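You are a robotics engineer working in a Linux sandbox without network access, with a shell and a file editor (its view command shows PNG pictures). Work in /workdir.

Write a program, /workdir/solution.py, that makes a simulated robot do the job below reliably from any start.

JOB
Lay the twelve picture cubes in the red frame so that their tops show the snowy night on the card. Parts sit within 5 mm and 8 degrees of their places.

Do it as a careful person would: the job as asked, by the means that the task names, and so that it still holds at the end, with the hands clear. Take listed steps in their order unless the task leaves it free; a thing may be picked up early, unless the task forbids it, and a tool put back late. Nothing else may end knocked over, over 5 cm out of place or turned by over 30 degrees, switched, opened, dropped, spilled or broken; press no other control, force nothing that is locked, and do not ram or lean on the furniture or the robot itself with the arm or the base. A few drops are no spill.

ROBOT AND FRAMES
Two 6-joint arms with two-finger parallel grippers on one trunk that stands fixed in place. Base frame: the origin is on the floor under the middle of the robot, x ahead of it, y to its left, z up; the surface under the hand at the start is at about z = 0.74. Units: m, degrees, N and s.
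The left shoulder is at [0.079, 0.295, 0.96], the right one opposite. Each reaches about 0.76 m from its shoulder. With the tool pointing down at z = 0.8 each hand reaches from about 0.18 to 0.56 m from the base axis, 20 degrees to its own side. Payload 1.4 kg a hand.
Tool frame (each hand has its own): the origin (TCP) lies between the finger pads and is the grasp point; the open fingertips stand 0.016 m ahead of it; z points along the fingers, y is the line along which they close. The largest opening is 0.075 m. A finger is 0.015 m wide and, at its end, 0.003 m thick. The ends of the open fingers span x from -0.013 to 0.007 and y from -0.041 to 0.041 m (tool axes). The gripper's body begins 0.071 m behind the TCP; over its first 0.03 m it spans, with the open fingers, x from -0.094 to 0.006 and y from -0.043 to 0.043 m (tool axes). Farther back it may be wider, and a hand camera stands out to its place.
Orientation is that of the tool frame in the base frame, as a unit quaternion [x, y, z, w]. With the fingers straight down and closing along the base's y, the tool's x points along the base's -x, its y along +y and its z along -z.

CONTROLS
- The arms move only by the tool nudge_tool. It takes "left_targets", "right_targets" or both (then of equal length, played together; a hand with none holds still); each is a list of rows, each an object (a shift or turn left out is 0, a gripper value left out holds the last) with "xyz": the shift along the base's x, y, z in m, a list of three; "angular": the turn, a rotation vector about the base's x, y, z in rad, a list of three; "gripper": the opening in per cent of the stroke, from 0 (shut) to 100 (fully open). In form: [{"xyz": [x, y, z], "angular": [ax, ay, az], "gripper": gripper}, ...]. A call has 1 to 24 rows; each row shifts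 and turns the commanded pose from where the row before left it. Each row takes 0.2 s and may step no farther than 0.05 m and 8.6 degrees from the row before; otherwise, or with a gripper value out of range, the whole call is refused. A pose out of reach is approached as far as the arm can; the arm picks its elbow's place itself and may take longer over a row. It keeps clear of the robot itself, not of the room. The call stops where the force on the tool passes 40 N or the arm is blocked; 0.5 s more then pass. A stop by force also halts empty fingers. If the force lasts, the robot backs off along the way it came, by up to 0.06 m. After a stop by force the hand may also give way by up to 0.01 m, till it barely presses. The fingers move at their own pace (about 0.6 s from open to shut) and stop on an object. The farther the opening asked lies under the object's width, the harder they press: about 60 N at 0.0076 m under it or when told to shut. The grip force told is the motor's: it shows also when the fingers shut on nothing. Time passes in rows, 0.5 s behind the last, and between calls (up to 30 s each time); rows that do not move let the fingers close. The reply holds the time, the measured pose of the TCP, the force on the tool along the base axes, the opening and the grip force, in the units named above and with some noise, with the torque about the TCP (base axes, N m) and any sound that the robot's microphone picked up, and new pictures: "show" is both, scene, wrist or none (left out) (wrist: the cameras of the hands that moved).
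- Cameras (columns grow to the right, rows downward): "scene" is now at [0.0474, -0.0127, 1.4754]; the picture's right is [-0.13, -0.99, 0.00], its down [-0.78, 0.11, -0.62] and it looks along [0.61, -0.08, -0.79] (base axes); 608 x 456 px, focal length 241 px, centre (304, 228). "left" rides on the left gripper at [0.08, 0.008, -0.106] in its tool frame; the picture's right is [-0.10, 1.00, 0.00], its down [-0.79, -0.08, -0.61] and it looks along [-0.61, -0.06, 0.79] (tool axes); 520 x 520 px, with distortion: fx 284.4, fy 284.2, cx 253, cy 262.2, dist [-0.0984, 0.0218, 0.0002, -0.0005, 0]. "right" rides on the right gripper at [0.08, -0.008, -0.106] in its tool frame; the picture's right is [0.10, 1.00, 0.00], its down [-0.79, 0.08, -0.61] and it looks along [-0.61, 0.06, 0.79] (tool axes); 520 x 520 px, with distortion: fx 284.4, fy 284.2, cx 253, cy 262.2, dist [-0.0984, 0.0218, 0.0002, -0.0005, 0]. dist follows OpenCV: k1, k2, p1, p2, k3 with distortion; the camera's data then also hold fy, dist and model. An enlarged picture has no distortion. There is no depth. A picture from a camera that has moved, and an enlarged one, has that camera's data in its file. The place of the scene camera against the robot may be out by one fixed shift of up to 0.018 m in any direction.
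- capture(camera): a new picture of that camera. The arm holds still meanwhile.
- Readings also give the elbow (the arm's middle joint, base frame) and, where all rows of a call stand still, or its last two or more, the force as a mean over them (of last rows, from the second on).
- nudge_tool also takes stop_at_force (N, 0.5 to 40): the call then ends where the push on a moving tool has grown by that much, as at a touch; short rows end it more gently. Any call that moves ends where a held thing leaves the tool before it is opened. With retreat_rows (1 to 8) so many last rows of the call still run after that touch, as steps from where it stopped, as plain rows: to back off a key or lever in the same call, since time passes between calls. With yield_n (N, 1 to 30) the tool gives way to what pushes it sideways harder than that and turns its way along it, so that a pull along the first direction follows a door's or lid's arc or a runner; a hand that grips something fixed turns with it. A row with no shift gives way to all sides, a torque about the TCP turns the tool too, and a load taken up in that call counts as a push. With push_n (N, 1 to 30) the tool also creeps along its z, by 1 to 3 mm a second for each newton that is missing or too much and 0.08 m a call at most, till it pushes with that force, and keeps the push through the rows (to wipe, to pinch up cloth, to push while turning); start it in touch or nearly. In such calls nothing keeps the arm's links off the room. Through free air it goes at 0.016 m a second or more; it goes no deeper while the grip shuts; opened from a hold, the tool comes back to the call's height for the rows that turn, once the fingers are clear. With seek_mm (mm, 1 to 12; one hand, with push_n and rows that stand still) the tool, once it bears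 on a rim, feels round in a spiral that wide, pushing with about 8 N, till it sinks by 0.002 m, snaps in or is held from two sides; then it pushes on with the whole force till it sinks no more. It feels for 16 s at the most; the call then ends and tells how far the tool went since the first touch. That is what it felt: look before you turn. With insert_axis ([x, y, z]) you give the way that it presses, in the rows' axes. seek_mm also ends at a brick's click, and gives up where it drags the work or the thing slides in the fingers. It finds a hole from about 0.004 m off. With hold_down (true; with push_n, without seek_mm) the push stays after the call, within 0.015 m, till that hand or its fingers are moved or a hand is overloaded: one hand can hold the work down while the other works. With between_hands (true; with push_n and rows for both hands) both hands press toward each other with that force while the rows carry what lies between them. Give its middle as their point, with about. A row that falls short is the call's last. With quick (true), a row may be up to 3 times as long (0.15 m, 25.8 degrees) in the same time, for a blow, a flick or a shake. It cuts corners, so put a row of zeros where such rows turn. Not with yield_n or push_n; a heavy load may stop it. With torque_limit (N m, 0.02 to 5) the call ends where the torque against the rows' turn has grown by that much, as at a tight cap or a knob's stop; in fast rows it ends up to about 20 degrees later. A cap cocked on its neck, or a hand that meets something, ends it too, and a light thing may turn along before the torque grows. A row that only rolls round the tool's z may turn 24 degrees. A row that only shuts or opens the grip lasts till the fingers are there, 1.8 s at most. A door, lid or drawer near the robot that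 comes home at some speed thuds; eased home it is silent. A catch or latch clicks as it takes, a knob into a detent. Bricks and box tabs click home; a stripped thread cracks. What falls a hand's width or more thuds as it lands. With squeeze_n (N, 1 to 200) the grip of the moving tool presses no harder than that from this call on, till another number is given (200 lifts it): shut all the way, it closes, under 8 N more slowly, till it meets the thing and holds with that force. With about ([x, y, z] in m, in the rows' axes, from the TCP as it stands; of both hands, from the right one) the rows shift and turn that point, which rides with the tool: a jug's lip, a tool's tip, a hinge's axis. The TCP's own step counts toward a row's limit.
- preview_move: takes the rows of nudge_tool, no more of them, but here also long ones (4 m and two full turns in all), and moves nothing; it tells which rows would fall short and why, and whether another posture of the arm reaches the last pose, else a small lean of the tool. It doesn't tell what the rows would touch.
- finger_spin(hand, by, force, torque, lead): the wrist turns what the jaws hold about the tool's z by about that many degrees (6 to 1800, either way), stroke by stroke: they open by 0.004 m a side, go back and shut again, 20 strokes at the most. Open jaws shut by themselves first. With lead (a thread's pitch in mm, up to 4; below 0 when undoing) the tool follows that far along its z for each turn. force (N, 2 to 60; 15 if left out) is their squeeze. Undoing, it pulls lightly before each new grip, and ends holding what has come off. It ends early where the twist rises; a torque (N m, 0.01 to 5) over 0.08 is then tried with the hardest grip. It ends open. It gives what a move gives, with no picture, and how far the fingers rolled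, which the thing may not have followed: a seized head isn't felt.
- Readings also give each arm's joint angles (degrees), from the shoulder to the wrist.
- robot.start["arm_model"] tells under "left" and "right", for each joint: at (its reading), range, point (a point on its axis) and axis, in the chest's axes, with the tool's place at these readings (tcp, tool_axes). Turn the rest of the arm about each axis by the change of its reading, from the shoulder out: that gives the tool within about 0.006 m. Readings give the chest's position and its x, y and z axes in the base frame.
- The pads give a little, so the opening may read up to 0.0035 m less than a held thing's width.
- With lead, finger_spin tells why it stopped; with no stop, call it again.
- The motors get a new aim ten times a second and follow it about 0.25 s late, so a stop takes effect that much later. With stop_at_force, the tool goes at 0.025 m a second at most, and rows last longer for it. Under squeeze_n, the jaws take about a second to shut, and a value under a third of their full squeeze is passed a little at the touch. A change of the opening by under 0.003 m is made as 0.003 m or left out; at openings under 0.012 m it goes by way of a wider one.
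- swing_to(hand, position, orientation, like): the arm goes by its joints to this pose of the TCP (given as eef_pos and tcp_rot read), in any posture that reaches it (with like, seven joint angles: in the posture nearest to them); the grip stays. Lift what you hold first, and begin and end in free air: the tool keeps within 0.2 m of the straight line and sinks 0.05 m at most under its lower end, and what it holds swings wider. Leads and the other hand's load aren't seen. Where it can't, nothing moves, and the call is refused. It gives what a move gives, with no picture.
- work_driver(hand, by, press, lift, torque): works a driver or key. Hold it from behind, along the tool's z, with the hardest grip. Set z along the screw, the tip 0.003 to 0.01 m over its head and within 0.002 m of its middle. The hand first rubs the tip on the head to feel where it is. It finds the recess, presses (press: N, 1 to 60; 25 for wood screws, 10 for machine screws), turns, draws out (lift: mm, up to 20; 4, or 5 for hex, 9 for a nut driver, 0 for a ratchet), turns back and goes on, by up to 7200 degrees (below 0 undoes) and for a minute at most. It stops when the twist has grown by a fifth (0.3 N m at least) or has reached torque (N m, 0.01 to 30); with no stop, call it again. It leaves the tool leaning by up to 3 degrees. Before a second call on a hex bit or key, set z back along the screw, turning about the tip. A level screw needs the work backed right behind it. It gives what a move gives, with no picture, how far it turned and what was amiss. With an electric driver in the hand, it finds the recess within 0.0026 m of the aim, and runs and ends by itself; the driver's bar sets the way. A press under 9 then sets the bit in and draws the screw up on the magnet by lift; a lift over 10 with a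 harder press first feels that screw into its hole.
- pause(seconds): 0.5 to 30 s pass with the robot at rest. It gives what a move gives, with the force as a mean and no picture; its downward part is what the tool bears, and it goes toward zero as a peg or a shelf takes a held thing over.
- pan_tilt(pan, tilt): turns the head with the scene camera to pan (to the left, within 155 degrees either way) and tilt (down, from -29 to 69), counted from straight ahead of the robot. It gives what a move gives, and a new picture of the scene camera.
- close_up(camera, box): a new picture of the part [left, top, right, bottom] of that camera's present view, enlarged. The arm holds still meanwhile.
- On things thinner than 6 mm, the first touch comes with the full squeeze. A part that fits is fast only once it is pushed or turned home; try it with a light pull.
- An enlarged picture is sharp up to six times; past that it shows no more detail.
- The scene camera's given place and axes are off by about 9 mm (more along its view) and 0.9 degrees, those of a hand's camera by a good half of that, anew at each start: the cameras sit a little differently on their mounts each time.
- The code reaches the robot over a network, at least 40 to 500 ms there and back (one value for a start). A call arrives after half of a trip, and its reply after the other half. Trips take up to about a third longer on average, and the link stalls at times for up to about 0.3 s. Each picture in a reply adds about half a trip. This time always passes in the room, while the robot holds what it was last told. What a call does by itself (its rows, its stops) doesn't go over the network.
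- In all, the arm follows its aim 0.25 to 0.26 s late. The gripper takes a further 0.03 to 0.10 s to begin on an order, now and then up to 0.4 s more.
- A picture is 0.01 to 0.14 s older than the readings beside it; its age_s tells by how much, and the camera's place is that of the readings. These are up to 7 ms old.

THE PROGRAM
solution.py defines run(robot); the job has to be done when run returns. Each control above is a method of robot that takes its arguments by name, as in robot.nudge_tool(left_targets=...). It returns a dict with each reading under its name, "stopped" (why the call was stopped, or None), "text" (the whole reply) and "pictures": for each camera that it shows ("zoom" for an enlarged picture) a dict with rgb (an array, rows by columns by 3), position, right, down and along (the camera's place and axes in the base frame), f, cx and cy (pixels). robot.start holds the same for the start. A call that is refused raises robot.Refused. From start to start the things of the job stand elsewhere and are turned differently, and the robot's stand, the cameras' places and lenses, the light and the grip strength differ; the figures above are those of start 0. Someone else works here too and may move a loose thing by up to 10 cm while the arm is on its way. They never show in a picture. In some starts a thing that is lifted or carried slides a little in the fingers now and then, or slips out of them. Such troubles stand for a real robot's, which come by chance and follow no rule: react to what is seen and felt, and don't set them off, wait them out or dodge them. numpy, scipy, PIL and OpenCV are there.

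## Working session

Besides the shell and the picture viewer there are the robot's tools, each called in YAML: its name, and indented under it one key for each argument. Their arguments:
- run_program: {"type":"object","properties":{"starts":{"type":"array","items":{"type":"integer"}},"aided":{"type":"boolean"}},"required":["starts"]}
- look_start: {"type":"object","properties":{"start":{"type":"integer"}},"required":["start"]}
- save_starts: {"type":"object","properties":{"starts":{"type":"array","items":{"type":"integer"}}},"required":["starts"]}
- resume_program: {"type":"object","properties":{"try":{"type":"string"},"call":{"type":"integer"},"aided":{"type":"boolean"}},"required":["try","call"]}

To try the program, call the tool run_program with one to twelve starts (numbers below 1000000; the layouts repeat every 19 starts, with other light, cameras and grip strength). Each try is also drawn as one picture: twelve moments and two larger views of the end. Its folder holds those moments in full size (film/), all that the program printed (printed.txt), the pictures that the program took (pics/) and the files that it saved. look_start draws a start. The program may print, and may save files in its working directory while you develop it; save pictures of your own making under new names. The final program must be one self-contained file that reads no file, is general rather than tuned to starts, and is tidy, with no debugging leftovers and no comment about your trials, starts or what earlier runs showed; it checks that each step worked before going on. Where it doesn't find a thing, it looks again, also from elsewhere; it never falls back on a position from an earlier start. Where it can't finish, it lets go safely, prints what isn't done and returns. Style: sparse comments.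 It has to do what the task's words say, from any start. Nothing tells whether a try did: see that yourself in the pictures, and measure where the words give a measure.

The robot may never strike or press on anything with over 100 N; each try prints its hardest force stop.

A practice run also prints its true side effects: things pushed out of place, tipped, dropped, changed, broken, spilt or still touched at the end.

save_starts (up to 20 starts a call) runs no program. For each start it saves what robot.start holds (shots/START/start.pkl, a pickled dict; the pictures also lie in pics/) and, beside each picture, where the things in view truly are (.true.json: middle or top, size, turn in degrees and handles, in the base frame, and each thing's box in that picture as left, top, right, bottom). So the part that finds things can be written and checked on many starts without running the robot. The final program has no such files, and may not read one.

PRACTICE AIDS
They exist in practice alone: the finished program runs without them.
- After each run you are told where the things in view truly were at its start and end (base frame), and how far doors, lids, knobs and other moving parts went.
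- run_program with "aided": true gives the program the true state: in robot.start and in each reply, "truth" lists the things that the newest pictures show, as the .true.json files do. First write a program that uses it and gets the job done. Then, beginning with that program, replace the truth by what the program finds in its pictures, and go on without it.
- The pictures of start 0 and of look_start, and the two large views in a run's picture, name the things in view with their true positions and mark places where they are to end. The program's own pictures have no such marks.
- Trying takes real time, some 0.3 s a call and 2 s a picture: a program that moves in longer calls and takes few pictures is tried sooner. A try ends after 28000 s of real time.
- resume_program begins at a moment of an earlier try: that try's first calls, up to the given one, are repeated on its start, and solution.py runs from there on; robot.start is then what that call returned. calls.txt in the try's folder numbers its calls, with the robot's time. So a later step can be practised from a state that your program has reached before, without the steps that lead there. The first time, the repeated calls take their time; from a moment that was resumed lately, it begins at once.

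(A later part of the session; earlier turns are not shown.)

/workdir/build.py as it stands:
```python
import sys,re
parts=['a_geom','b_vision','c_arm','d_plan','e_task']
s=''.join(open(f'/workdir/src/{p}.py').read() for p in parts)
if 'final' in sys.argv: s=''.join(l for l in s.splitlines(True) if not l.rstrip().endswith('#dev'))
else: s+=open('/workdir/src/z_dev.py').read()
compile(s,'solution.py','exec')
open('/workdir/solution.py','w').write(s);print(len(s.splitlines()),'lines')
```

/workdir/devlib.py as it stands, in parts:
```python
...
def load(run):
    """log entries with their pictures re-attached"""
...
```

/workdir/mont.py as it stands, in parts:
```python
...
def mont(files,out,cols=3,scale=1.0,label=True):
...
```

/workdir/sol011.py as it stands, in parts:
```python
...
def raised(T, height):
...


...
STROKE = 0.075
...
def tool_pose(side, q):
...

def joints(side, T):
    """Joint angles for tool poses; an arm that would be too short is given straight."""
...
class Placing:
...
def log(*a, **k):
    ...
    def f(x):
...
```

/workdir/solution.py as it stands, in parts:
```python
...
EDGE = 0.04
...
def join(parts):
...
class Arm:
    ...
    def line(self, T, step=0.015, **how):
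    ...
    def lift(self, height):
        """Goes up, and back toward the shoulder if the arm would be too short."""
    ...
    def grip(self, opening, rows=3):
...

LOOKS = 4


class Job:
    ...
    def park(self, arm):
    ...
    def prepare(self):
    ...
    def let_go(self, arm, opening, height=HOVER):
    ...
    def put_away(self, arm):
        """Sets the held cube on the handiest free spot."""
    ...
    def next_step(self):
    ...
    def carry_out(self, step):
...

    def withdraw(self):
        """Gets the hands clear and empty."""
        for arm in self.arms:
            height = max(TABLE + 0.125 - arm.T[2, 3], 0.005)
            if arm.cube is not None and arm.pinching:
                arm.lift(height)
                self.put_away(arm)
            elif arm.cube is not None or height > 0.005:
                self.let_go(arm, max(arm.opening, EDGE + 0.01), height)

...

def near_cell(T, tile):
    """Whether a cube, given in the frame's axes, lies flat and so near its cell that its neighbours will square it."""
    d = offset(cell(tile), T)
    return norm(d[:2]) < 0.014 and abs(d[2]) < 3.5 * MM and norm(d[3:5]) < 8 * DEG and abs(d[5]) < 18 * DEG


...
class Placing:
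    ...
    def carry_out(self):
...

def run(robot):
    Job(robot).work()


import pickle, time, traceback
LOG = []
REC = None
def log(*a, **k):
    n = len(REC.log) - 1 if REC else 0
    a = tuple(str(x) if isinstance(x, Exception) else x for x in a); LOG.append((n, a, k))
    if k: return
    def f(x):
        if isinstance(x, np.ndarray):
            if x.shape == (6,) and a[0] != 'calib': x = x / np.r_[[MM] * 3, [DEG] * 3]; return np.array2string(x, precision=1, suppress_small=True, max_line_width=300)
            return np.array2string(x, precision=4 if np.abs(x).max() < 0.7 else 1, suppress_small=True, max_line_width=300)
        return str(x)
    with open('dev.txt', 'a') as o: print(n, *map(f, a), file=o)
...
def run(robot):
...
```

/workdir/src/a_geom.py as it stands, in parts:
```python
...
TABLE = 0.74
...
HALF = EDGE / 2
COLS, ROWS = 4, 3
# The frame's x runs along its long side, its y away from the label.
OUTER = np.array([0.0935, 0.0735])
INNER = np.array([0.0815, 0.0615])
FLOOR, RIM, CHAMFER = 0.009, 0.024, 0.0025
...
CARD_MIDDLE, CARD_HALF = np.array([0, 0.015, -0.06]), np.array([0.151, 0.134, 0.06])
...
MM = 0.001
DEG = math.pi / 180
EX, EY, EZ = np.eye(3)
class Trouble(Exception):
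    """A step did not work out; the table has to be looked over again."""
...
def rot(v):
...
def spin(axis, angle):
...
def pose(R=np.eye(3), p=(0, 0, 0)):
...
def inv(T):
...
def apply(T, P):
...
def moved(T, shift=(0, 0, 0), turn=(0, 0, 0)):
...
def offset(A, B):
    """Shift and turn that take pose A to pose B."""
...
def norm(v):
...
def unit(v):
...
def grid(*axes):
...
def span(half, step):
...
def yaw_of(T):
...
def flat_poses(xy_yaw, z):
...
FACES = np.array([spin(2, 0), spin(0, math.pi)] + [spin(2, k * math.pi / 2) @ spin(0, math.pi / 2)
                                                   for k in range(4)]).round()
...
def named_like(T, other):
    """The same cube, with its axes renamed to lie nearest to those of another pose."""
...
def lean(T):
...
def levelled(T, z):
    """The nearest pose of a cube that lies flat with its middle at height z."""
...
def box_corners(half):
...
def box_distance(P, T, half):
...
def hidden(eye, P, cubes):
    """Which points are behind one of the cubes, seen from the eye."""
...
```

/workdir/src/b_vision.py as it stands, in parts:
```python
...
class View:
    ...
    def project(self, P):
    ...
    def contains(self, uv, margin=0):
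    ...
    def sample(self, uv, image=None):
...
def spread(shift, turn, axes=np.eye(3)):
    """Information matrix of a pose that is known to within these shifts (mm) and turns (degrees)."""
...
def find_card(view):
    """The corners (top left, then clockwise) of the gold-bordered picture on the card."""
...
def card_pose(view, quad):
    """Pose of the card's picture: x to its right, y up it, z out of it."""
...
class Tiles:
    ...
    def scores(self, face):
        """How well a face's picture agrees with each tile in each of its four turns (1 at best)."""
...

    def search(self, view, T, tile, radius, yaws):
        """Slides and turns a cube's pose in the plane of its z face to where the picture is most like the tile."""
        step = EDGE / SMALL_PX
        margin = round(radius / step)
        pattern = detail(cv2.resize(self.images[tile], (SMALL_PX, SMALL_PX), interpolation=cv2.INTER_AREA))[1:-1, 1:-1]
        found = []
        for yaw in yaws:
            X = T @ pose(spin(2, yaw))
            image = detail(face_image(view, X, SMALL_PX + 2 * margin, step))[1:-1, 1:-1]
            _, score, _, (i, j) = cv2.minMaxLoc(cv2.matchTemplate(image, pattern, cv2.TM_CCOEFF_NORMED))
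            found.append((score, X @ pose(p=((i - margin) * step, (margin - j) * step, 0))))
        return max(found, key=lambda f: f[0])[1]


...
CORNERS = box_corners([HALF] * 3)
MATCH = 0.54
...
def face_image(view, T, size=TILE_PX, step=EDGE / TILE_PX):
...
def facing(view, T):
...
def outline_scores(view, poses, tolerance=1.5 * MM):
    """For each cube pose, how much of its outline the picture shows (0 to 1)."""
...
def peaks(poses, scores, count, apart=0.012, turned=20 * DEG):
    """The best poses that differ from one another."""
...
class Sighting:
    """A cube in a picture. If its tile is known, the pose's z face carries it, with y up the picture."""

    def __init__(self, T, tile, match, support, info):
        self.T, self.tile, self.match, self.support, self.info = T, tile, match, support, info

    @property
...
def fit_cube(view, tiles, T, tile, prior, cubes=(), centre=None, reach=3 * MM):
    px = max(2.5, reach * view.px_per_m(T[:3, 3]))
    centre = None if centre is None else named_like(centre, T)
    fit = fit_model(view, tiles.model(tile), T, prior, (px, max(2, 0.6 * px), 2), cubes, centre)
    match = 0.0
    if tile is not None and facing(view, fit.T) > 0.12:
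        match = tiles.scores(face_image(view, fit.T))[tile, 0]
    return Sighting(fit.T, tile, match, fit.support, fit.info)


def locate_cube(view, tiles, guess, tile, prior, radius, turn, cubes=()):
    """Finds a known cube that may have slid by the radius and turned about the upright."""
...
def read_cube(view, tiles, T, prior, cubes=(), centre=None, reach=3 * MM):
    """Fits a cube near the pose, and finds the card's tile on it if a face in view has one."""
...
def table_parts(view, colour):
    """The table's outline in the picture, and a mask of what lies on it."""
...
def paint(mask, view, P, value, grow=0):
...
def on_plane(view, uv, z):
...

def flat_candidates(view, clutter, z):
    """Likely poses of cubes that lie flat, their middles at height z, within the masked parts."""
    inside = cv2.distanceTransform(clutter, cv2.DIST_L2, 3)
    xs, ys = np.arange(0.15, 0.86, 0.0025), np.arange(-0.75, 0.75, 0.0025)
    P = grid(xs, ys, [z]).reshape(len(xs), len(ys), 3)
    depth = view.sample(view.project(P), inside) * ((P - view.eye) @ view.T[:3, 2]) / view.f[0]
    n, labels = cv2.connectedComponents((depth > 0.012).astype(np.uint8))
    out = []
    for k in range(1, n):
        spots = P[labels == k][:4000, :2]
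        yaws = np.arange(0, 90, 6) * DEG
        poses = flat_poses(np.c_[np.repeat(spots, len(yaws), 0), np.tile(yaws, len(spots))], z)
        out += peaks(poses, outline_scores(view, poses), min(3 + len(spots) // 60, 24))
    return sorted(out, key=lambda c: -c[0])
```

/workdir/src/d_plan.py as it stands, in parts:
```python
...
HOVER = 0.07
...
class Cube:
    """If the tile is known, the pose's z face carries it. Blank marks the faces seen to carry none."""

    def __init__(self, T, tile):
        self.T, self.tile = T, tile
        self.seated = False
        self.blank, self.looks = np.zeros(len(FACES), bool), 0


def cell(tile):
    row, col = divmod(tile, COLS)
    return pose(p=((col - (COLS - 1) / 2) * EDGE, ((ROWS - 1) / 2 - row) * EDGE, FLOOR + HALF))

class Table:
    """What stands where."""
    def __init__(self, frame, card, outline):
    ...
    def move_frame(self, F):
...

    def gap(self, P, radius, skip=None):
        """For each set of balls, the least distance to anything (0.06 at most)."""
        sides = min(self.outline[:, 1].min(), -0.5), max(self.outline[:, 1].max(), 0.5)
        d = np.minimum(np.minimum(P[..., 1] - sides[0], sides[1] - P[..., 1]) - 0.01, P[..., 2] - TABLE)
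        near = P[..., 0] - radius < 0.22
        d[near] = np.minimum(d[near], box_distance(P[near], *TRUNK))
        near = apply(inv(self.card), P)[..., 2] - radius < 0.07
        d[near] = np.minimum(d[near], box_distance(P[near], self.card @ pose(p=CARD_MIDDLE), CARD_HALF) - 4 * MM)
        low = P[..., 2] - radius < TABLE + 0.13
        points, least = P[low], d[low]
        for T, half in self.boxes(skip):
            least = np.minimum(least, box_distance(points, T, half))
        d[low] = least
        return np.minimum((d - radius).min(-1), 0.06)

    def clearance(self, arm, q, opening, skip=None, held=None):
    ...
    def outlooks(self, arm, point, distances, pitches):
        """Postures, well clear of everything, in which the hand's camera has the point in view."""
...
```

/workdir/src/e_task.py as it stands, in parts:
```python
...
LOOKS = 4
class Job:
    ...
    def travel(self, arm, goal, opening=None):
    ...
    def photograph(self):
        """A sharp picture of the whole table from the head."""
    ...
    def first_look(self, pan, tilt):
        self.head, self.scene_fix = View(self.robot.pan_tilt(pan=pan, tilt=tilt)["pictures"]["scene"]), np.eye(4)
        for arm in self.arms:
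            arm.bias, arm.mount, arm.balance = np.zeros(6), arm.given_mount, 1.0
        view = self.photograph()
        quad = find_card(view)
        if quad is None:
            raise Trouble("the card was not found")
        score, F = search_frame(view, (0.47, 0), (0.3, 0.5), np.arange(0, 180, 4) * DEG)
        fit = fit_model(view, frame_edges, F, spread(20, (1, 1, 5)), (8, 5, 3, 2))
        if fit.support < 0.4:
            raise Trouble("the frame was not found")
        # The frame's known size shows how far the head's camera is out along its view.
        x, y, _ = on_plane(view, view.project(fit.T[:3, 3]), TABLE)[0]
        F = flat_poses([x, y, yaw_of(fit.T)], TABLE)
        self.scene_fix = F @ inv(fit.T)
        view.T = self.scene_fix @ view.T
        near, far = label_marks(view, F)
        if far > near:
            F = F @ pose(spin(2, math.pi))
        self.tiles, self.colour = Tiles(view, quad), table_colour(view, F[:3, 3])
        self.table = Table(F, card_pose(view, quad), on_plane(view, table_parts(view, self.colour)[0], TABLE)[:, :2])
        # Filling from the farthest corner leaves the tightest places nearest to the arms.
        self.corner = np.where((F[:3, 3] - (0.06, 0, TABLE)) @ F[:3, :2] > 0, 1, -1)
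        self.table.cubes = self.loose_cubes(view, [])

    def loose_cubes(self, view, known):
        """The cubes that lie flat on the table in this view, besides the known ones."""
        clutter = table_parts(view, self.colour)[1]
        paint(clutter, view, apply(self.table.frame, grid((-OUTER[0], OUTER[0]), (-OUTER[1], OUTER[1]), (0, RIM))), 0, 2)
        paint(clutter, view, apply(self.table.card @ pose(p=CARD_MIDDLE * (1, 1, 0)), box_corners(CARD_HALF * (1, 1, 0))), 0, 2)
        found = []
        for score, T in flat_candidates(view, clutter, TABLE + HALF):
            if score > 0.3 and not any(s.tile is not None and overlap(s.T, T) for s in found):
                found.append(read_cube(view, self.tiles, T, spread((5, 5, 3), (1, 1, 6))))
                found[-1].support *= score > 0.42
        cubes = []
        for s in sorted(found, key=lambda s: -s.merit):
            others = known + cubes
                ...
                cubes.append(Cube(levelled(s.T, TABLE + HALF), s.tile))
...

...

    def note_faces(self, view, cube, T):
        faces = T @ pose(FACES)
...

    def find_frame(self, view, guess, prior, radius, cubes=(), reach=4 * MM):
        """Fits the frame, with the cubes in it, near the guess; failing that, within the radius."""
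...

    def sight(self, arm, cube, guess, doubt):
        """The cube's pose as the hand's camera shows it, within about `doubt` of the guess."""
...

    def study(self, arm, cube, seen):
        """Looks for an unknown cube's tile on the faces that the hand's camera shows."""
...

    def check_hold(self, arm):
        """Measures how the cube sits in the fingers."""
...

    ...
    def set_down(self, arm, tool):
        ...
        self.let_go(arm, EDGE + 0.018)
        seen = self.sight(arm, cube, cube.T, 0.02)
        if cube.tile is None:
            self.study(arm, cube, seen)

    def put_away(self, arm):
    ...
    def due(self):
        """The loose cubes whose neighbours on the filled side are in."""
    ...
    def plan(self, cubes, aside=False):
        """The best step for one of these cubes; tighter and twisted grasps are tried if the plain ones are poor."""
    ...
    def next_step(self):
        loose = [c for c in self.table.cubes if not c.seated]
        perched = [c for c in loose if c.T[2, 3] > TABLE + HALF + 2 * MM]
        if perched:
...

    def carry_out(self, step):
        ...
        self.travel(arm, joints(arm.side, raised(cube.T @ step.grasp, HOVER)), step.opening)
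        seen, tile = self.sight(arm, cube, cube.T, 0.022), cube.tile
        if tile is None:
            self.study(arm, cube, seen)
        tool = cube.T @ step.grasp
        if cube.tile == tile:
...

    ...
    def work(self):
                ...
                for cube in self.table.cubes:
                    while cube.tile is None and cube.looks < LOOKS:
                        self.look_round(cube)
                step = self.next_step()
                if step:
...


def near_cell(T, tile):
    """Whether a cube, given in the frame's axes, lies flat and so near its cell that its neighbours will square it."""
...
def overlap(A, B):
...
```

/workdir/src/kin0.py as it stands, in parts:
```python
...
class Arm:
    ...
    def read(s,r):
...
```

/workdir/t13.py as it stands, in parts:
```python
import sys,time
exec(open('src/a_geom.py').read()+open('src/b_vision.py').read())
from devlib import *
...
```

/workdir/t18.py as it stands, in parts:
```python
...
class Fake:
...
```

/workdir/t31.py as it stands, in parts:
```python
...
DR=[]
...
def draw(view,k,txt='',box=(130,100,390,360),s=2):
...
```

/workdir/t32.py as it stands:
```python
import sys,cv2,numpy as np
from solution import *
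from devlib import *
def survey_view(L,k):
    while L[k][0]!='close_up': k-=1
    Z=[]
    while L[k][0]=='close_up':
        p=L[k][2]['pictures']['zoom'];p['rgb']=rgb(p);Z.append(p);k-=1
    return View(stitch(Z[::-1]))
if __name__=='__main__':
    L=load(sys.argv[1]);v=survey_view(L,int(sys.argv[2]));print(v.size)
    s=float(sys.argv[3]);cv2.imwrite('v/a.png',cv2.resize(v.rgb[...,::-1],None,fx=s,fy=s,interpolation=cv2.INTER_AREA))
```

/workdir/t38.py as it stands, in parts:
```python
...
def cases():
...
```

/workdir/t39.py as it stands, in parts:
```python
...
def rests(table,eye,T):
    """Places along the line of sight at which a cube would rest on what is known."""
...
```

View /workdir/v/a.png

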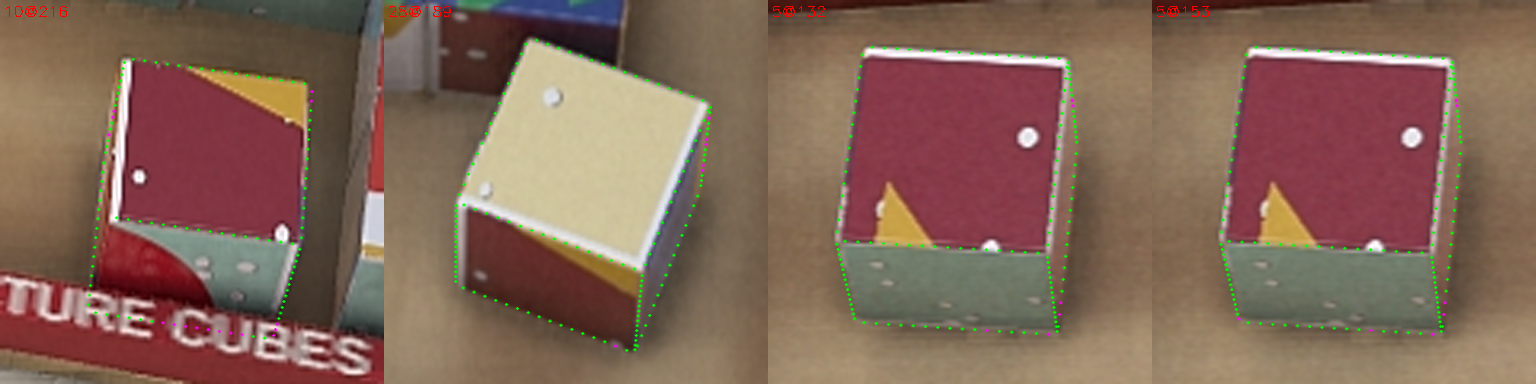

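```bash
cd /workdir && python3 - <<'E'
def sub(f,a,b):
    s=open(f).read();assert s.count(a)==1,(f,a,s.count(a));open(f,'w').write(s.replace(a,b))
def between(f,a,b,new):
    s=open(f).read();i=s.index(a);j=s.index(b,i) if b else len(s);open(f,'w').write(s[:i]+new+s[j:])
e='src/e_task.py';d='src/d_plan.py';v='src/b_vision.py';g='src/a_geom.py'
sub(g,"COLS, ROWS = 4, 3\n","COLS, ROWS = 4, 3\nCOUNT = COLS * ROWS\n")
between(v,"def flat_candidates(",None,'''def within(view, mask, z, step, depth):
    """A grid of points at height z, and which of them the picture shows at least so deep within the mask."""
    xs, ys = np.arange(0.12, 0.86, step), np.arange(-0.75, 0.75, step)
    P = grid(xs, ys, [z]).reshape(len(xs), len(ys), 3)
    inside = view.sample(view.project(P), cv2.distanceTransform(mask, cv2.DIST_L2, 3))
    return P, inside * ((P - view.eye) @ view.T[:3, 2]) / view.f[0] > depth


def flat_candidates(view, spots, count):
    """Likely poses of cubes that lie flat with their middles on these spots, with their scores."""
    poses = pose(spin(2, np.arange(0, 90, 6) * DEG)[:, None], spots).reshape(-1, 4, 4)
    return peaks(poses, outline_scores(view, poses), count) if len(spots) else []


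def tilted_candidates(view, spots):
    found = []
    for tilt in grid((11, 22, 33, 44), (0, 12, 24), [0]) * DEG if len(spots) else ():
        poses = pose((spin(2, np.arange(0, 360, 9) * DEG) @ rot(tilt))[:, None], spots).reshape(-1, 4, 4)
        found += peaks(poses, outline_scores(view, poses, 2 * MM), 4)
    return found
''')
sub(d,'''    def __init__(self, T, tile):
        self.T, self.tile = T, tile
        self.seated = False
        self.blank, self.looks = np.zeros(len(FACES), bool), 0
''','''    def __init__(self, T, tile):
        self.T, self.tile = T, tile
        self.seated = False
        self.blank, self.looks = np.zeros(len(FACES), bool), 0

    @property
    def perched(self):
        return not self.seated and self.T[2, 3] > TABLE + HALF + 2 * MM
''')
sub(d,'''    def gap(self, P''','''    def rests(self, T, eye):
        """The poses along the line of sight in which a cube would rest on what is there."""
        ray = (T[:3, 3] - eye) / (T[2, 3] - eye[2])
        poses = pose(T[:3, :3], T[:3, 3] + (TABLE + np.arange(0.014, 0.085, MM) - T[2, 3])[:, None] * ray)
        P = apply(poses, grid(*[np.linspace(-1, 1, 7) * (HALF - 1.5 * MM)] * 3))
        boxes = self.boxes() + [(self.frame, (*OUTER, FLOOR))]
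        free = np.min([box_distance(P, *box) for box in boxes] + [P[..., 2] - TABLE], (0, 2)) > 0
        return [moved(X, MM * ray) for X in poses[1:][free[1:] & ~free[:-1]]]

    def gap(self, P''')
sub(e,"self.table.cubes = self.loose_cubes(view, [])","self.add_loose(view)")
between(e,"    def loose_cubes(","    def note_faces(",'''    def clutter(self, view):
        """A mask of what lies on the table, the card apart."""
        mask = table_parts(view, self.colour)[1]
        paint(mask, view, apply(self.table.card, box_corners(CARD_HALF * (1, 1, 0)) + CARD_MIDDLE * (1, 1, 0)), 0, 2)
        return mask

    def is_new(self, s):
        cubes = self.table.cubes
        return len(cubes) < COUNT and not any(overlap(c.T, s.T) or (s.tile is not None and c.tile == s.tile) for c in cubes)

    def add_loose(self, view):
        """Takes note of the cubes that the head sees flat on the table."""
        mask = self.clutter(view)
        paint(mask, view, apply(self.table.frame, box_corners((*OUTER, RIM / 2)) + RIM / 2 * EZ), 0, 2)
        P, covered = within(view, mask, TABLE + HALF, 0.0025, 0.012)
        count, labels = cv2.connectedComponents(covered.astype(np.uint8))
        found = []
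        for spots in (P[labels == k][:4000] for k in range(1, count)):
            for score, T in flat_candidates(view, spots, min(3 + len(spots) // 60, 24)):
                if score > 0.3 and not any(s.tile is not None and overlap(s.T, T) for s in found):
                    found.append(read_cube(view, self.tiles, T, spread((5, 5, 3), (1, 1, 6))))
                    found[-1].support *= score > 0.42
        for s in sorted(found, key=lambda s: -s.merit):
            if (s.tile is not None or s.support > 0.6) and self.is_new(s):
                self.table.cubes.append(Cube(levelled(s.T, TABLE + HALF), s.tile))
        log('cubes', [(c.tile, c.T[:2, 3].round(3).tolist()) for c in self.table.cubes if not c.seated])  #dev

    def strays(self, view):
        """Guesses, best first, at cubes that have fallen into the frame or onto something."""
        table, mask = self.table, self.clutter(view)
        plain = [c for c in table.cubes if c.tile is not None and self.tiles.match(view, c.T, c.tile) > 0.8]
        middles = np.array([apply(c.T, HALF * EZ) for c in plain]).reshape(-1, 3)
        for cube in table.cubes:
            if not cube.seated:
                paint(mask, view, apply(cube.T, 0.6 * CORNERS), 0)
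            elif cube in plain:
                paint(mask, view, apply(cube.T, CORNERS[1::2] * (0.4, 0.4, 1)), 0)
        fine, coarse = (P[covered] for P, covered in (within(view, mask, TABLE + 0.036, step, 0.01)
                                                      for step in (0.002, 0.0035)))
        others, found = [c.T for c in table.cubes], []
        for tilt, bonus, guesses in ((0.3, 0.25, flat_candidates(view, fine, 30)), (4, 0, tilted_candidates(view, coarse))):
            for _, T in guesses:
                T = fit_cube(view, self.tiles, T, None, spread(5, (tilt, tilt, 5)), others).T
                for X in table.rests(T, view.eye):
                    if not hidden(view.eye, middles, [X]).any():
                        s = read_cube(view, self.tiles, X, spread((3, 3, 1), (tilt, tilt, 4)), others)
                        found.append((s.merit + outline_scores(view, s.T[None])[0] + bonus, s))
        found.sort(key=lambda f: -f[0])
        log('strays', [(round(float(w), 2), s.tile, s.T[:3, 3].round(3).tolist(), round(lean(s.T) / DEG)) for w, s in found[:4]])  #dev
        return [s for worth, s in found if worth > 1.3]

    def add_strays(self, view):
        """Takes note of those strays that a hand's camera bears out."""
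        refuted = []
        for s in self.strays(view):
            if self.is_new(s) and len(refuted) < 4 and not any(
                    norm(offset(T, named_like(s.T, T)) / np.repeat((0.008, 10 * DEG), 3)) < 1 for T in refuted):
                cube = Cube(s.T, s.tile)
                self.table.cubes.append(cube)
                if not self.confirm(cube):
                    self.table.cubes.remove(cube)
                    refuted.append(s.T)

    def sweep(self):
        """Looks for missing cubes with the hands' cameras, first where the trunk is in the head's way."""
        for point in grid((0.19, 0.38, 0.57), span(0.45, 0.18), [TABLE + HALF]):
            if len(self.table.cubes) == COUNT:
                return
            arm = self.arms[int(point[1] < 0)]
            q = self.table.outlooks(arm, point, (0.24, 0.3), (-20, 0, 15, 30))
            if len(q):
                self.travel(arm, q[arm.room(q).argmax()], STROKE)
                view, others = arm.view(), [c.T for c in self.table.cubes]
                spots = point + grid(span(0.11, 0.0025), span(0.11, 0.0025), [0])
                room = np.min([box_distance(spots, *box) for box in self.table.boxes() + [(self.table.frame, (*OUTER, RIM))]], 0)
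                for score, T in flat_candidates(view, spots[(room > 0.015) & view.contains(view.project(spots), 15)], 3):
                    s = read_cube(view, self.tiles, T, spread((5, 5, 3), (1.2, 1.2, 6)), others)
                    log('sweep', point, score, s.support, s.tile, s.T[:3, 3])  #dev
                    if score > 0.45 and s.support > 0.8 and self.is_new(s):
                        self.table.cubes.append(Cube(levelled(s.T, TABLE + HALF), s.tile))

    def survey(self):
        """Finds the frame and every cube afresh."""
        view = self.photograph()
        table = self.table
        fit = self.find_frame(view, table.frame, spread((8, 8, 1), (0.3, 0.3, 4)), 0.14)
        table.move_frame(flat_poses([*fit.T[:2, 3], yaw_of(fit.T)], TABLE))
        quad = find_card(view)
        if quad is not None:
            table.card = card_pose(view, quad)
        before, unseen = table.cubes, []
        table.cubes = [c for c in before if c.seated]
        for cube in table.cubes:
            others = [c.T for c in table.cubes if c is not cube]
            s = locate_cube(view, self.tiles, cube.T, cube.tile, spread((4, 4, 0.5), (0.5, 0.5, 4)), 0.01, 12 * DEG, others)
            log('  in', cube.tile, round(s.match, 2), round(s.support, 2), offset(table.frame @ cell(cube.tile), s.T))  #dev
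            if s.match > 0.7 and near_cell(inv(table.frame) @ s.T, cube.tile):
                cube.T = levelled(s.T, TABLE + FLOOR + HALF)
            else:
                unseen.append(cube)
        self.add_loose(view)
        for cube in table.cubes:
            if cube.tile is None:
                for old in before:
                    if old.tile is None and norm(old.T[:3, 3] - cube.T[:3, 3]) < 0.01:
                        cube.T, cube.blank, cube.looks = named_like(cube.T, old.T), old.blank, old.looks
                self.note_faces(view, cube, cube.T)
        if len(table.cubes) < COUNT:
            self.add_strays(view)
        # A seated cube that wasn't seen counts as still there only if another one covers it.
        gone = [c for c in unseen if not hidden(view.eye, apply(c.T, CORNERS[1::2] * (0.6, 0.6, 1)),
                                                [other.T for other in table.cubes if other.perched]).any()]
        if gone:
            table.cubes = [c for c in table.cubes if c not in gone]
            return self.survey()
        self.sweep()
        log('survey seated', [c.tile for c in table.cubes if c.seated], len(table.cubes))  #dev

''')
sub(v,'''    def search(self, view''','''    def match(self, view, T, tile):
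        return self.scores(face_image(view, T))[tile, 0] if tile is not None and facing(view, T) > 0.12 else 0.0

    def search(self, view''')
sub(v,'''    match = 0.0
    if tile is not None and facing(view, fit.T) > 0.12:
        match = tiles.scores(face_image(view, fit.T))[tile, 0]
    return Sighting(fit.T, tile, match, fit.support, fit.info)
''','''    return Sighting(fit.T, tile, tiles.match(view, fit.T, tile), fit.support)
''')
sub(v,'''    def __init__(self, T, tile, match, support, info):
        self.T, self.tile, self.match, self.support, self.info = T, tile, match, support, info
''','''    def __init__(self, T, tile, match, support):
        self.T, self.tile, self.match, self.support = T, tile, match, support
''')
between(e,"    def sight(","    def check_hold(",'''    def sight(self, arm, cube, guess, doubt, least=0.5):
        """The cube's pose as the hand's camera shows it, within about `doubt` of the guess."""
        view = arm.view()
        near = [c.T for c in self.table.cubes if c is not cube and norm(c.T[:3, 3] - guess[:3, 3]) < 0.15]
        near = [guess @ inv(cube.T) @ T for T in near] if cube.perched else near
        tilt = 4 if lean(cube.T) > DEG else 1.2
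        s = locate_cube(view, self.tiles, guess, cube.tile, spread((6, 6, 3), (tilt, tilt, 6)), doubt, 16 * DEG, near)
        log('sight', cube.tile, round(s.support, 2), round(s.match, 2), round(facing(view, s.T), 2), offset(guess, s.T))  #dev
        if s.support < (0.3 if s.match > MATCH else least):
            raise Trouble("a cube is not where it was")
        return s.T

    def examine(self, arm, cube, least=0.5):
        """Brings what is known of a cube up to date from the hand's camera; gives its pose as the arm has it."""
        view, to_arm = arm.view(), np.eye(4)
        if cube.perched:
            to_arm = self.find_frame(view, self.table.frame, spread(5, 1.5), 0, [cube.T], 7 * MM).T @ inv(self.table.frame)
        seen = self.sight(arm, cube, to_arm @ cube.T, 0.008 if cube.perched else 0.022, least)
        cube.T = inv(to_arm) @ seen if cube.perched else levelled(seen, TABLE + HALF)
        if cube.tile is None:
            s = read_cube(view, self.tiles, seen, spread((4, 4, 3), (1.2, 1.2, 4)))
            log('study', s.tile, round(s.match, 2), cube.blank * 1.0)  #dev
            if s.tile is not None and all(c.tile != s.tile for c in self.table.cubes):
                cube.T, cube.tile = named_like(cube.T, s.T), s.tile
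            else:
                self.note_faces(view, cube, seen)
        return seen

    def go_and_see(self, cube, faces, slant):
        """Takes a hand's camera to where it sees most of these faces of a cube; gives the arm, if any can."""
        faces, best = cube.T @ pose(faces), (0, None, None)
        others = [c.T for c in self.table.cubes if c is not cube]
        for arm in self.arms:
            for q in self.table.outlooks(arm, cube.T[:3, 3], (0.2, 0.25), (-45, -30, -10, 10, 25, 35)):
                eye, middles = (tool_pose(arm.side, q) @ arm.mount)[:3, 3], apply(faces, HALF * EZ)
                facings = (unit(eye - middles) * faces[:, :3, 2]).sum(1) * ~hidden(eye, middles, others)
                worth = np.minimum(facings[facings > slant], 0.7).sum() * (1 + 0.1 * arm.room(q))
                best = max(best, (worth, arm, q), key=lambda b: b[0])
        worth, arm, q = best
        log('LOOK', worth, cube.blank * 1.0)  #dev
        if arm is not None:
            self.travel(arm, q, STROKE)
        return arm

    def look_round(self, cube):
        """Looks for an unknown cube's tile on the sides that have not been seen."""
        while cube.tile is None and cube.looks < LOOKS:
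            cube.looks += 1
            arm = self.go_and_see(cube, FACES[~cube.blank], 0.5)
            if arm is None:
                cube.looks = LOOKS
            else:
                self.examine(arm, cube)

    def confirm(self, cube):
        """Whether a stray is really there; if it has fallen into its own cell, it may stay."""
        arm = self.go_and_see(cube, FACES, 0.25)
        try:
            if arm is not None:
                self.examine(arm, cube, 0.7)
        except Trouble:
            return False
        if cube in self.due() and near_cell(inv(self.table.frame) @ cube.T, cube.tile):
            cube.T, cube.seated = levelled(cube.T, TABLE + FLOOR + HALF), True
        return True

''')
sub(e,'''        seen = self.sight(arm, cube, cube.T, 0.02)
        if cube.tile is None:
            self.study(arm, cube, seen)
''','''        self.examine(arm, cube)
''')
sub(e,'''        seen, tile = self.sight(arm, cube, cube.T, 0.022), cube.tile
        if tile is None:
            self.study(arm, cube, seen)
''','''        tile, seen = cube.tile, self.examine(arm, cube)
''')
sub(e,"perched = [c for c in loose if c.T[2, 3] > TABLE + HALF + 2 * MM]","perched = [c for c in loose if c.perched]")
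sub(e,'''                    while cube.tile is None and cube.looks < LOOKS:
                        self.look_round(cube)
''','''                    self.look_round(cube)
''')
E
python3 build.py && cat > t41.py <<'E'
from t38 import *
from t18 import Fake
import time
part=int(sys.argv[1]);prev={}
for i,c in enumerate(cases()):
    start=c['name'].split('@')[0]
    if int(start)%2!=part: continue
    job=Job(Fake(load('012_start'+start)));v=c['view'];job.tiles=c['tiles'];job.colour=c['colour'];t0=time.time()
    table=job.table=Table(c['F'],c['card'],on_plane(v,table_parts(v,c['colour'])[0],TABLE)[:,:2]);F=c['F']
    job.corner=np.where((F[:3,3]-(0.06,0,TABLE))@F[:3,:2]>0,1,-1)
    for T,tile,seated in c['cubes']:
        if seated: table.cubes.append(Cube(T,tile));table.cubes[-1].seated=True
    job.add_loose(v)
    tr=[t for t in c['truth'] if 'frame' in t['name']][0];off=c['F'][:3,3]-np.r_[tr['centre'][:2],TABLE]
    tc=[t for t in c['truth'] if t['name']=='picture cube'];TP=np.array([t['centre'] for t in tc])+off
    miss=[j for j in range(len(tc)) if min(norm(k.T[:3,3]-TP[j]) for k in table.cubes)>0.015]
    if not miss: print(c['name'],'none missing');continue
    n0=len(table.cubes);out=[]
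    for s in job.strays(v):
        if job.is_new(s):
            ok=norm(s.T[:3,3]-TP[miss]).min()<0.006;out.append(int(ok))
            if ok: table.cubes.append(Cube(s.T,s.tile))
    new=table.cubes[n0:];plans=[]
    for k in new:
        if any(norm(k.T[:3,3]-p)<0.005 for p in prev.get(start,[])): continue
        table.cubes=table.cubes[:n0]+[k];st=job.plan([k],aside=True)
        plans.append((k.tile,'cell' if k.tile is not None and near_cell(inv(F)@k.T,k.tile) else '',None if st is None else (round(float(st.cost),1),st.opening)))
    prev[start]=[k.T[:3,3] for k in new]
    print(c['name'],len(miss),out,plans,f'{time.time()-t0:.0f}s')
E
export OMP_NUM_THREADS=1 OPENBLAS_NUM_THREADS=1; (timeout 570 python3 t41.py 0 > v/o0 2>&1 & timeout 570 python3 t41.py 1 > v/o1 2>&1; wait); cat v/o0 v/o1
```

```text
1855 lines
0@70 1 [0, 0, 0, 1] [(None, '', (1.6, 0.06))] 11s
0@93 2 [1, 1] [(None, '', (2.2, 0.06))] 13s
0@117 2 [1, 1] [] 10s
0@141 3 [1, 1, 0, 1] [(None, '', (2.7, 0.06))] 11s
10@216 1 [1] [(None, '', (2.8, 0.06))] 12s
10@237 2 [1, 1] [(4, '', (2.9, 0.06))] 12s
10@260 2 [1, 1] [] 10s
14@89 1 [1] [(6, '', (1.6, 0.06))] 12s
14@113 2 [1, 1] [(5, '', (1.8, 0.06))] 11s
14@136 3 [1, 1, 1] [(10, '', (1.8, 0.06))] 10s
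14@160 3 [1, 1, 1] [] 10s
16@146 1 [1] [(5, '', (1.6, 0.06))] 13s
16@171 2 [1, 1] [(None, '', (1.7, 0.06))] 13s
16@194 3 [1, 1, 1] [(None, '', (4.0, 0.06))] 13s
16@218 4 [1, 1, 1, 1] [(2, '', (2.8, 0.06))] 13s
18@128 1 [1] [(None, '', (2.8, 0.06))] 12s
18@150 2 [1, 1] [(4, '', (1.6, 0.06))] 12s
18@174 3 [1, 1, 1] [(0, '', (2.9, 0.06))] 11s
18@200 3 [1, 1, 1] [] 10s
2@95 1 [1] [(None, '', (1.7, 0.06))] 11s
2@119 2 [1, 1] [(11, '', (1.5, 0.06))] 12s
2@143 2 [1, 1] [] 10s
28@142 none missing
28@166 none missing
28@189 1 [1] [(None, '', (2.0, 0.06))] 10s
28@215 2 [1, 1] [(2, '', (1.8, 0.06)), (None, '', (2.2, 0.06))] 10s
1@69 1 [1] [(11, 'cell', (2.8, 0.06))] 11s
1@90 2 [1, 1] [(None, '', (1.6, 0.06))] 11s
1@113 2 [1, 1] [] 10s
1@136 3 [1, 1, 1] [(6, '', (3.5, 0.06))] 11s
13@206 1 [1] [(None, '', (1.9, 0.06))] 11s
13@229 2 [1, 1] [(0, '', (2.9, 0.06))] 11s
13@254 3 [1, 1, 1] [(9, '', (1.6, 0.06))] 12s
13@277 4 [1, 1, 1, 1] [(5, '', (1.6, 0.06))] 11s
15@237 1 [1] [(5, '', (2.8, 0.06))] 15s
15@260 2 [1] [] 13s
17@96 1 [1] [(4, '', (2.8, 0.06))] 11s
17@118 2 [1, 1] [(None, '', (4.3, 0.05))] 13s
17@140 2 [1, 1] [] 10s
17@163 3 [1, 1, 1] [(6, '', (3.3, 0.06))] 12s
5@132 1 [1] [(None, '', (1.6, 0.06))] 10s
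5@153 1 [1] [] 10s
5@177 2 [1, 0, 1] [(10, 'cell', (1.6, 0.06))] 11s
5@200 3 [1, 1, 0, 0, 0, 0] [(None, '', (1.6, 0.06))] 10s
```

```bash
cd /workdir && cat > t42.py <<'E'
from t38 import *
from t18 import Fake
S.log=lambda *a,**k:DR.append(k) if a[0]=='draw' else None
ims=[]
for c in cases():
    if c['name'] not in sys.argv[1:]: continue
    start=c['name'].split('@')[0]
    job=Job(Fake(load('012_start'+start)));v=c['view'];job.tiles=c['tiles'];job.colour=c['colour']
    S.log=lambda *a,**k:DR.append(k) if a[0]=='draw' else None
    table=job.table=Table(c['F'],c['card'],None)
    for T,tile,seated in c['cubes']:
        if seated: table.cubes.append(Cube(T,tile));table.cubes[-1].seated=True
    job.add_loose(v);k=0
    for s in job.strays(v):
        if job.is_new(s) and k<4:
            k+=1;print(s.T[:3,3]*1000,lean(s.T)/DEG,s.tile,s.match,s.support,outline_scores(v,s.T[None]))
            fit_cube(v,job.tiles,s.T,s.tile,spread(.01,.01));u=v.project(s.T[:3,3]).astype(int);ims.append(draw(v,DR[-1],c['name'],(u[0]-60,u[1]-60,u[0]+60,u[1]+60),3))
mont(ims,'v/a.png',4)
E
python3 t42.py 0@70
```

```text
[ 410.77  -112.672  777.999] 29.281121305474926 None 0.0 0.8958333333333334 [0.647]
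[ 400.294 -112.022  774.051] 10.310290689477052 None 0.0 0.8928571428571429 [0.632]
[ 413.53  -113.538  775.972] 30.9359873640087 None 0.0 0.8541666666666666 [0.665]
[ 406.757 -112.705  768.989] 0.03201693898944317 None 0.0 0.6696428571428571 [0.552]
```

View /workdir/v/a.png

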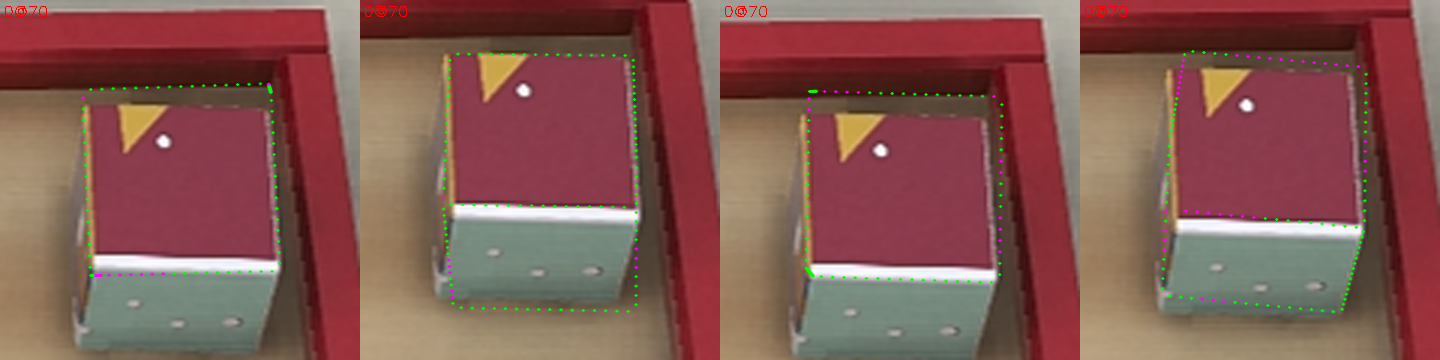

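```bash
cd /workdir && cat > ed.py <<'E'
def sub(f,a,b):
    s=open(f).read();assert s.count(a)==1,(f,a,s.count(a));open(f,'w').write(s.replace(a,b))
def between(f,a,b,new):
    s=open(f).read();i=s.index(a);j=s.index(b,i) if b else len(s);open(f,'w').write(s[:i]+new+s[j:])
e='src/e_task.py';d='src/d_plan.py';v='src/b_vision.py';g='src/a_geom.py';c='src/c_arm.py'
E
python3 - <<'E'
from ed import *
sub(d,'''        free = np.min([box_distance(P, *box) for box in boxes] + [P[..., 2] - TABLE], (0, 2)) > 0
        return [moved(X, MM * ray) for X in poses[1:][free[1:] & ~free[:-1]]]
''','''        gaps = np.min([box_distance(P, *box) for box in boxes] + [P[..., 2] - TABLE], 0)
        free, out = gaps.min(1) > 0, []
        for k in 1 + np.flatnonzero(free[1:] & ~free[:-1]):
            touching = cv2.convexHull(P[k, gaps[k] < 4 * MM, :2].astype(np.float32))
            if cv2.pointPolygonTest(touching, tuple(poses[k, :2, 3]), True) > -2 * MM:
                out.append(moved(poses[k], MM * ray))
        return out
''')
sub(v,'''def flat_candidates(view, spots, count):''','''def flat_candidates(view, spots, *how_many):''')
sub(v,"peaks(poses, outline_scores(view, poses), count) if len","peaks(poses, outline_scores(view, poses), *how_many) if len")
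sub(e,'''        for tilt, bonus, guesses in ((0.3, 0.25, flat_candidates(view, fine, 30)), (4, 0, tilted_candidates(view, coarse))):
''','''        flat, tilted = flat_candidates(view, fine, 80, 0.005, 7 * DEG), tilted_candidates(view, coarse)
        for guesses, tilt, bonus in ((flat, 0.3, 0.25), (tilted, 4, 0)):
''')
sub(e,"TABLE + 0.036, step","TABLE + 0.032, step")
E
python3 build.py; export OMP_NUM_THREADS=1 OPENBLAS_NUM_THREADS=1; sed -i 's/,plans,f/,[p for p in plans if p[2] is None],f/' t41.py; (timeout 570 python3 t41.py 0 > v/o0 2>&1 & timeout 570 python3 t41.py 1 > v/o1 2>&1; wait); cat v/o0 v/o1 | paste - - - -
```

```text
1861 lines
0@70 1 [1] [] 14s	0@93 2 [1, 1] [] 13s	0@117 2 [1, 1] [] 12s	0@141 3 [1, 1, 1] [] 13s
10@216 1 [1] [] 14s	10@237 2 [1, 1] [] 14s	10@260 2 [1, 1] [] 14s	14@89 1 [1] [] 14s
14@113 2 [1, 1] [] 14s	14@136 3 [1, 1, 1] [] 13s	14@160 3 [1, 1, 1] [] 12s	16@146 1 [1] [] 16s
16@171 2 [1, 1] [] 15s	16@194 3 [1, 1, 1] [] 15s	16@218 4 [1, 1, 1, 1] [] 15s	18@128 1 [1] [] 15s
18@150 2 [1, 1] [] 15s	18@174 3 [1, 1, 1] [] 15s	18@200 3 [1, 1, 1] [] 12s	2@95 1 [1] [] 14s
2@119 2 [1, 1] [] 14s	2@143 2 [1, 1] [] 12s	28@142 none missing	28@166 none missing
28@189 1 [1] [] 12s	28@215 2 [1, 1] [] 13s	1@69 1 [1] [] 14s	1@90 2 [1, 1] [] 14s
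1@113 2 [1, 1] [] 13s	1@136 3 [1, 1, 1] [] 14s	13@206 1 [1] [] 13s	13@229 2 [1, 1] [] 13s
13@254 3 [1, 1, 1] [] 15s	13@277 4 [1, 1, 1, 1] [] 13s	15@237 1 [1] [] 18s	15@260 2 [1, 0] [] 16s
17@96 1 [1] [] 14s	17@118 2 [1, 1] [] 15s	17@140 2 [1, 1] [] 12s	17@163 3 [1, 1, 1] [] 13s
5@132 1 [1] [] 12s	5@153 1 [1] [] 12s	5@177 2 [1, 1] [] 14s	5@200 3 [1, 1, 1] [] 12s
```

```bash
cd /workdir && cat > t43.py <<'E'
from t38 import *
from t18 import Fake
c=next(cases());job=Job(Fake(load('012_start0')));v=c['view'];S.log=lambda *a,**k:None
table=job.table=Table(moved(c['F'],(0.1,0,0)),c['card'],on_plane(v,table_parts(v,c['colour'])[0],TABLE)[:,:2])
print(table.outline.min(0)*100,table.outline.max(0)*100)
for x in(0.15,0.165,0.18,0.195,0.21):
    out=[]
    for y in(0,0.16,0.3,0.45):
        for yaw in(0,25,45,70):
            k=Cube(flat_poses([x,y,yaw*DEG],TABLE+HALF),3);table.cubes=[k];st=job.plan([k],aside=True)
            if st is None: out.append('-');continue
            T=k.T@st.grasp;g=table.clearance(st.arm,joints(st.arm.side,np.array([raised(T,HOVER)])),st.opening,k)[0]
            out.append(f'{st.cost:.1f}/{g*1000:.0f}')
        out.append('|')
    print(x,*out)
E
python3 t43.py
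```

```text
[ 16.717 -69.968] [100.057  50.649]
0.15 - - - - | - - - - | - - - - | - - - - |
0.165 - - - - | - - - - | - - - - | - - - - |
0.18 4.0/4 6.7/3 - - | 3.9/4 6.6/3 - - | 3.9/4 6.6/3 - - | - - - - |
0.195 2.6/19 3.2/6 5.6/5 3.0/8 | 2.6/19 3.2/6 5.6/5 2.5/8 | 2.6/19 3.2/6 5.6/5 2.5/8 | - - - 4.0/4 |
0.21 2.2/34 2.1/21 2.1/13 2.1/23 | 2.1/34 2.1/21 2.0/13 2.0/23 | 2.1/34 2.1/21 2.0/13 2.0/23 | - 3.4/4 2.1/13 4.0/4 |
```

```bash
cd /workdir && python3 - <<'E'
from ed import *
between(e,"    def withdraw(","def near_cell(",'''    def withdraw(self, arm):
        """Gets the hand clear and empty."""
        height = max(TABLE + 0.125 - arm.T[2, 3], 0.005)
        if arm.cube is not None and arm.pinching:
            arm.lift(height)
            self.put_away(arm)
        elif arm.cube is not None or height > 0.005:
            self.let_go(arm, max(arm.opening, EDGE + 0.01), height)

    def undone(self):
        """The squares of the card that, at the last look, had no cube well within the tolerance."""
        misses = {c.tile: offset(self.table.frame @ cell(c.tile), c.T) for c in self.table.cubes if c.seated}
        return [tile for tile in range(COUNT)
                if tile not in misses or norm(misses[tile][:3]) > 4.5 * MM or norm(misses[tile][3:]) > 7 * DEG]

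    def work(self):
        """Makes one move after another; after any setback, and at the end, the table is looked over afresh."""
        self.prepare()
        setbacks, stale, fresh = 0, False, True
        for _ in range(MOVES):
            try:
                if stale:
                    for arm in self.arms:
                        self.withdraw(arm)
                    self.survey()
                    stale, fresh = False, True
                if fresh and not self.undone():
                    return
                for cube in self.table.cubes:
                    self.look_round(cube)
                step = self.next_step()
                if step is not None:
                    fresh = False
                    self.carry_out(step)
                elif fresh:
                    setbacks += 4
                    raise Trouble("no cube that is needed can be found and taken")
                else:
                    stale = True
            except (Trouble, self.robot.Refused) as trouble:
                log('TROUBLE', trouble)  #dev
                setbacks, stale = setbacks + 1, True
                if setbacks > SETBACKS:
                    raise
        raise Trouble("it takes too many moves")

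    def leave(self, arm):
        """Puts down whatever the hand still holds, if need be just where it is, and parks the arm."""
        try:
            self.withdraw(arm)
        except Trouble:
            if arm.cube is not None and arm.pinching:
                tools = np.array([raised(arm.T, -depth) for depth in np.arange(0, 0.3, 0.002)])
                free = self.table.clearance(arm, joints(arm.side, tools), arm.opening, arm.cube, arm.held) > MM
                arm.line(tools[free.argmin()], 0.006, exact=False)
            self.let_go(arm, EDGE + 0.018)
        self.park(arm)


''')
sub(e,"LOOKS = 4\n","LOOKS, MOVES, SETBACKS = 4, 100, 16\n")
between(e,"def run(robot):",None,'''def run(robot):
    job = Job(robot)
    try:
        job.work()
        print("All twelve cubes lie in the frame and show the card.")
    except Exception as trouble:
        log('GAVE UP', traceback.format_exc())  #dev
        undone = range(COUNT) if job.table is None else job.undone()
        squares = ", ".join(f"row {tile // COLS + 1} column {tile % COLS + 1}" for tile in undone)
        print(f"Not finished: {trouble}. Not in place: {squares or 'none known, but the last check is missing'}.")
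        for arm in job.arms:
            try:
                job.leave(arm)
            except (Trouble, robot.Refused) as trouble:
                print(f"The {arm.name} arm could not be parked: {trouble}.")
''')
E
cat > src/x_force.py <<'E'

_travel = Job.travel
FORCE = dict(rng=None, n=0)
def travel(self, arm, goal, opening=None):
    if FORCE['rng'] is None: FORCE['rng'] = np.random.default_rng(int(abs(self.robot.start['left_eef_pos'][0]) * 1e5) + 7)
    rng = FORCE['rng']; T = tool_pose(arm.side, goal)
    if arm.cube is not None and norm((T @ arm.held)[:2, 3] - self.table.frame[:2, 3]) < 0.085 and FORCE['n'] < 3 and rng.random() < 0.22:
        FORCE['n'] += 1
        if rng.random() < 0.5: goal = joints(arm.side, moved(T, np.r_[rng.normal(0, 0.02, 2), 0], (0, 0, rng.normal(0, 0.15))))
        _travel(self, arm, goal, opening); arm.grip(0.055)
        raise Trouble('FORCED')
    _travel(self, arm, goal, opening)
Job.travel = travel
E
python3 build.py && cat src/x_force.py >> solution.py
```

```text
1898 lines
```

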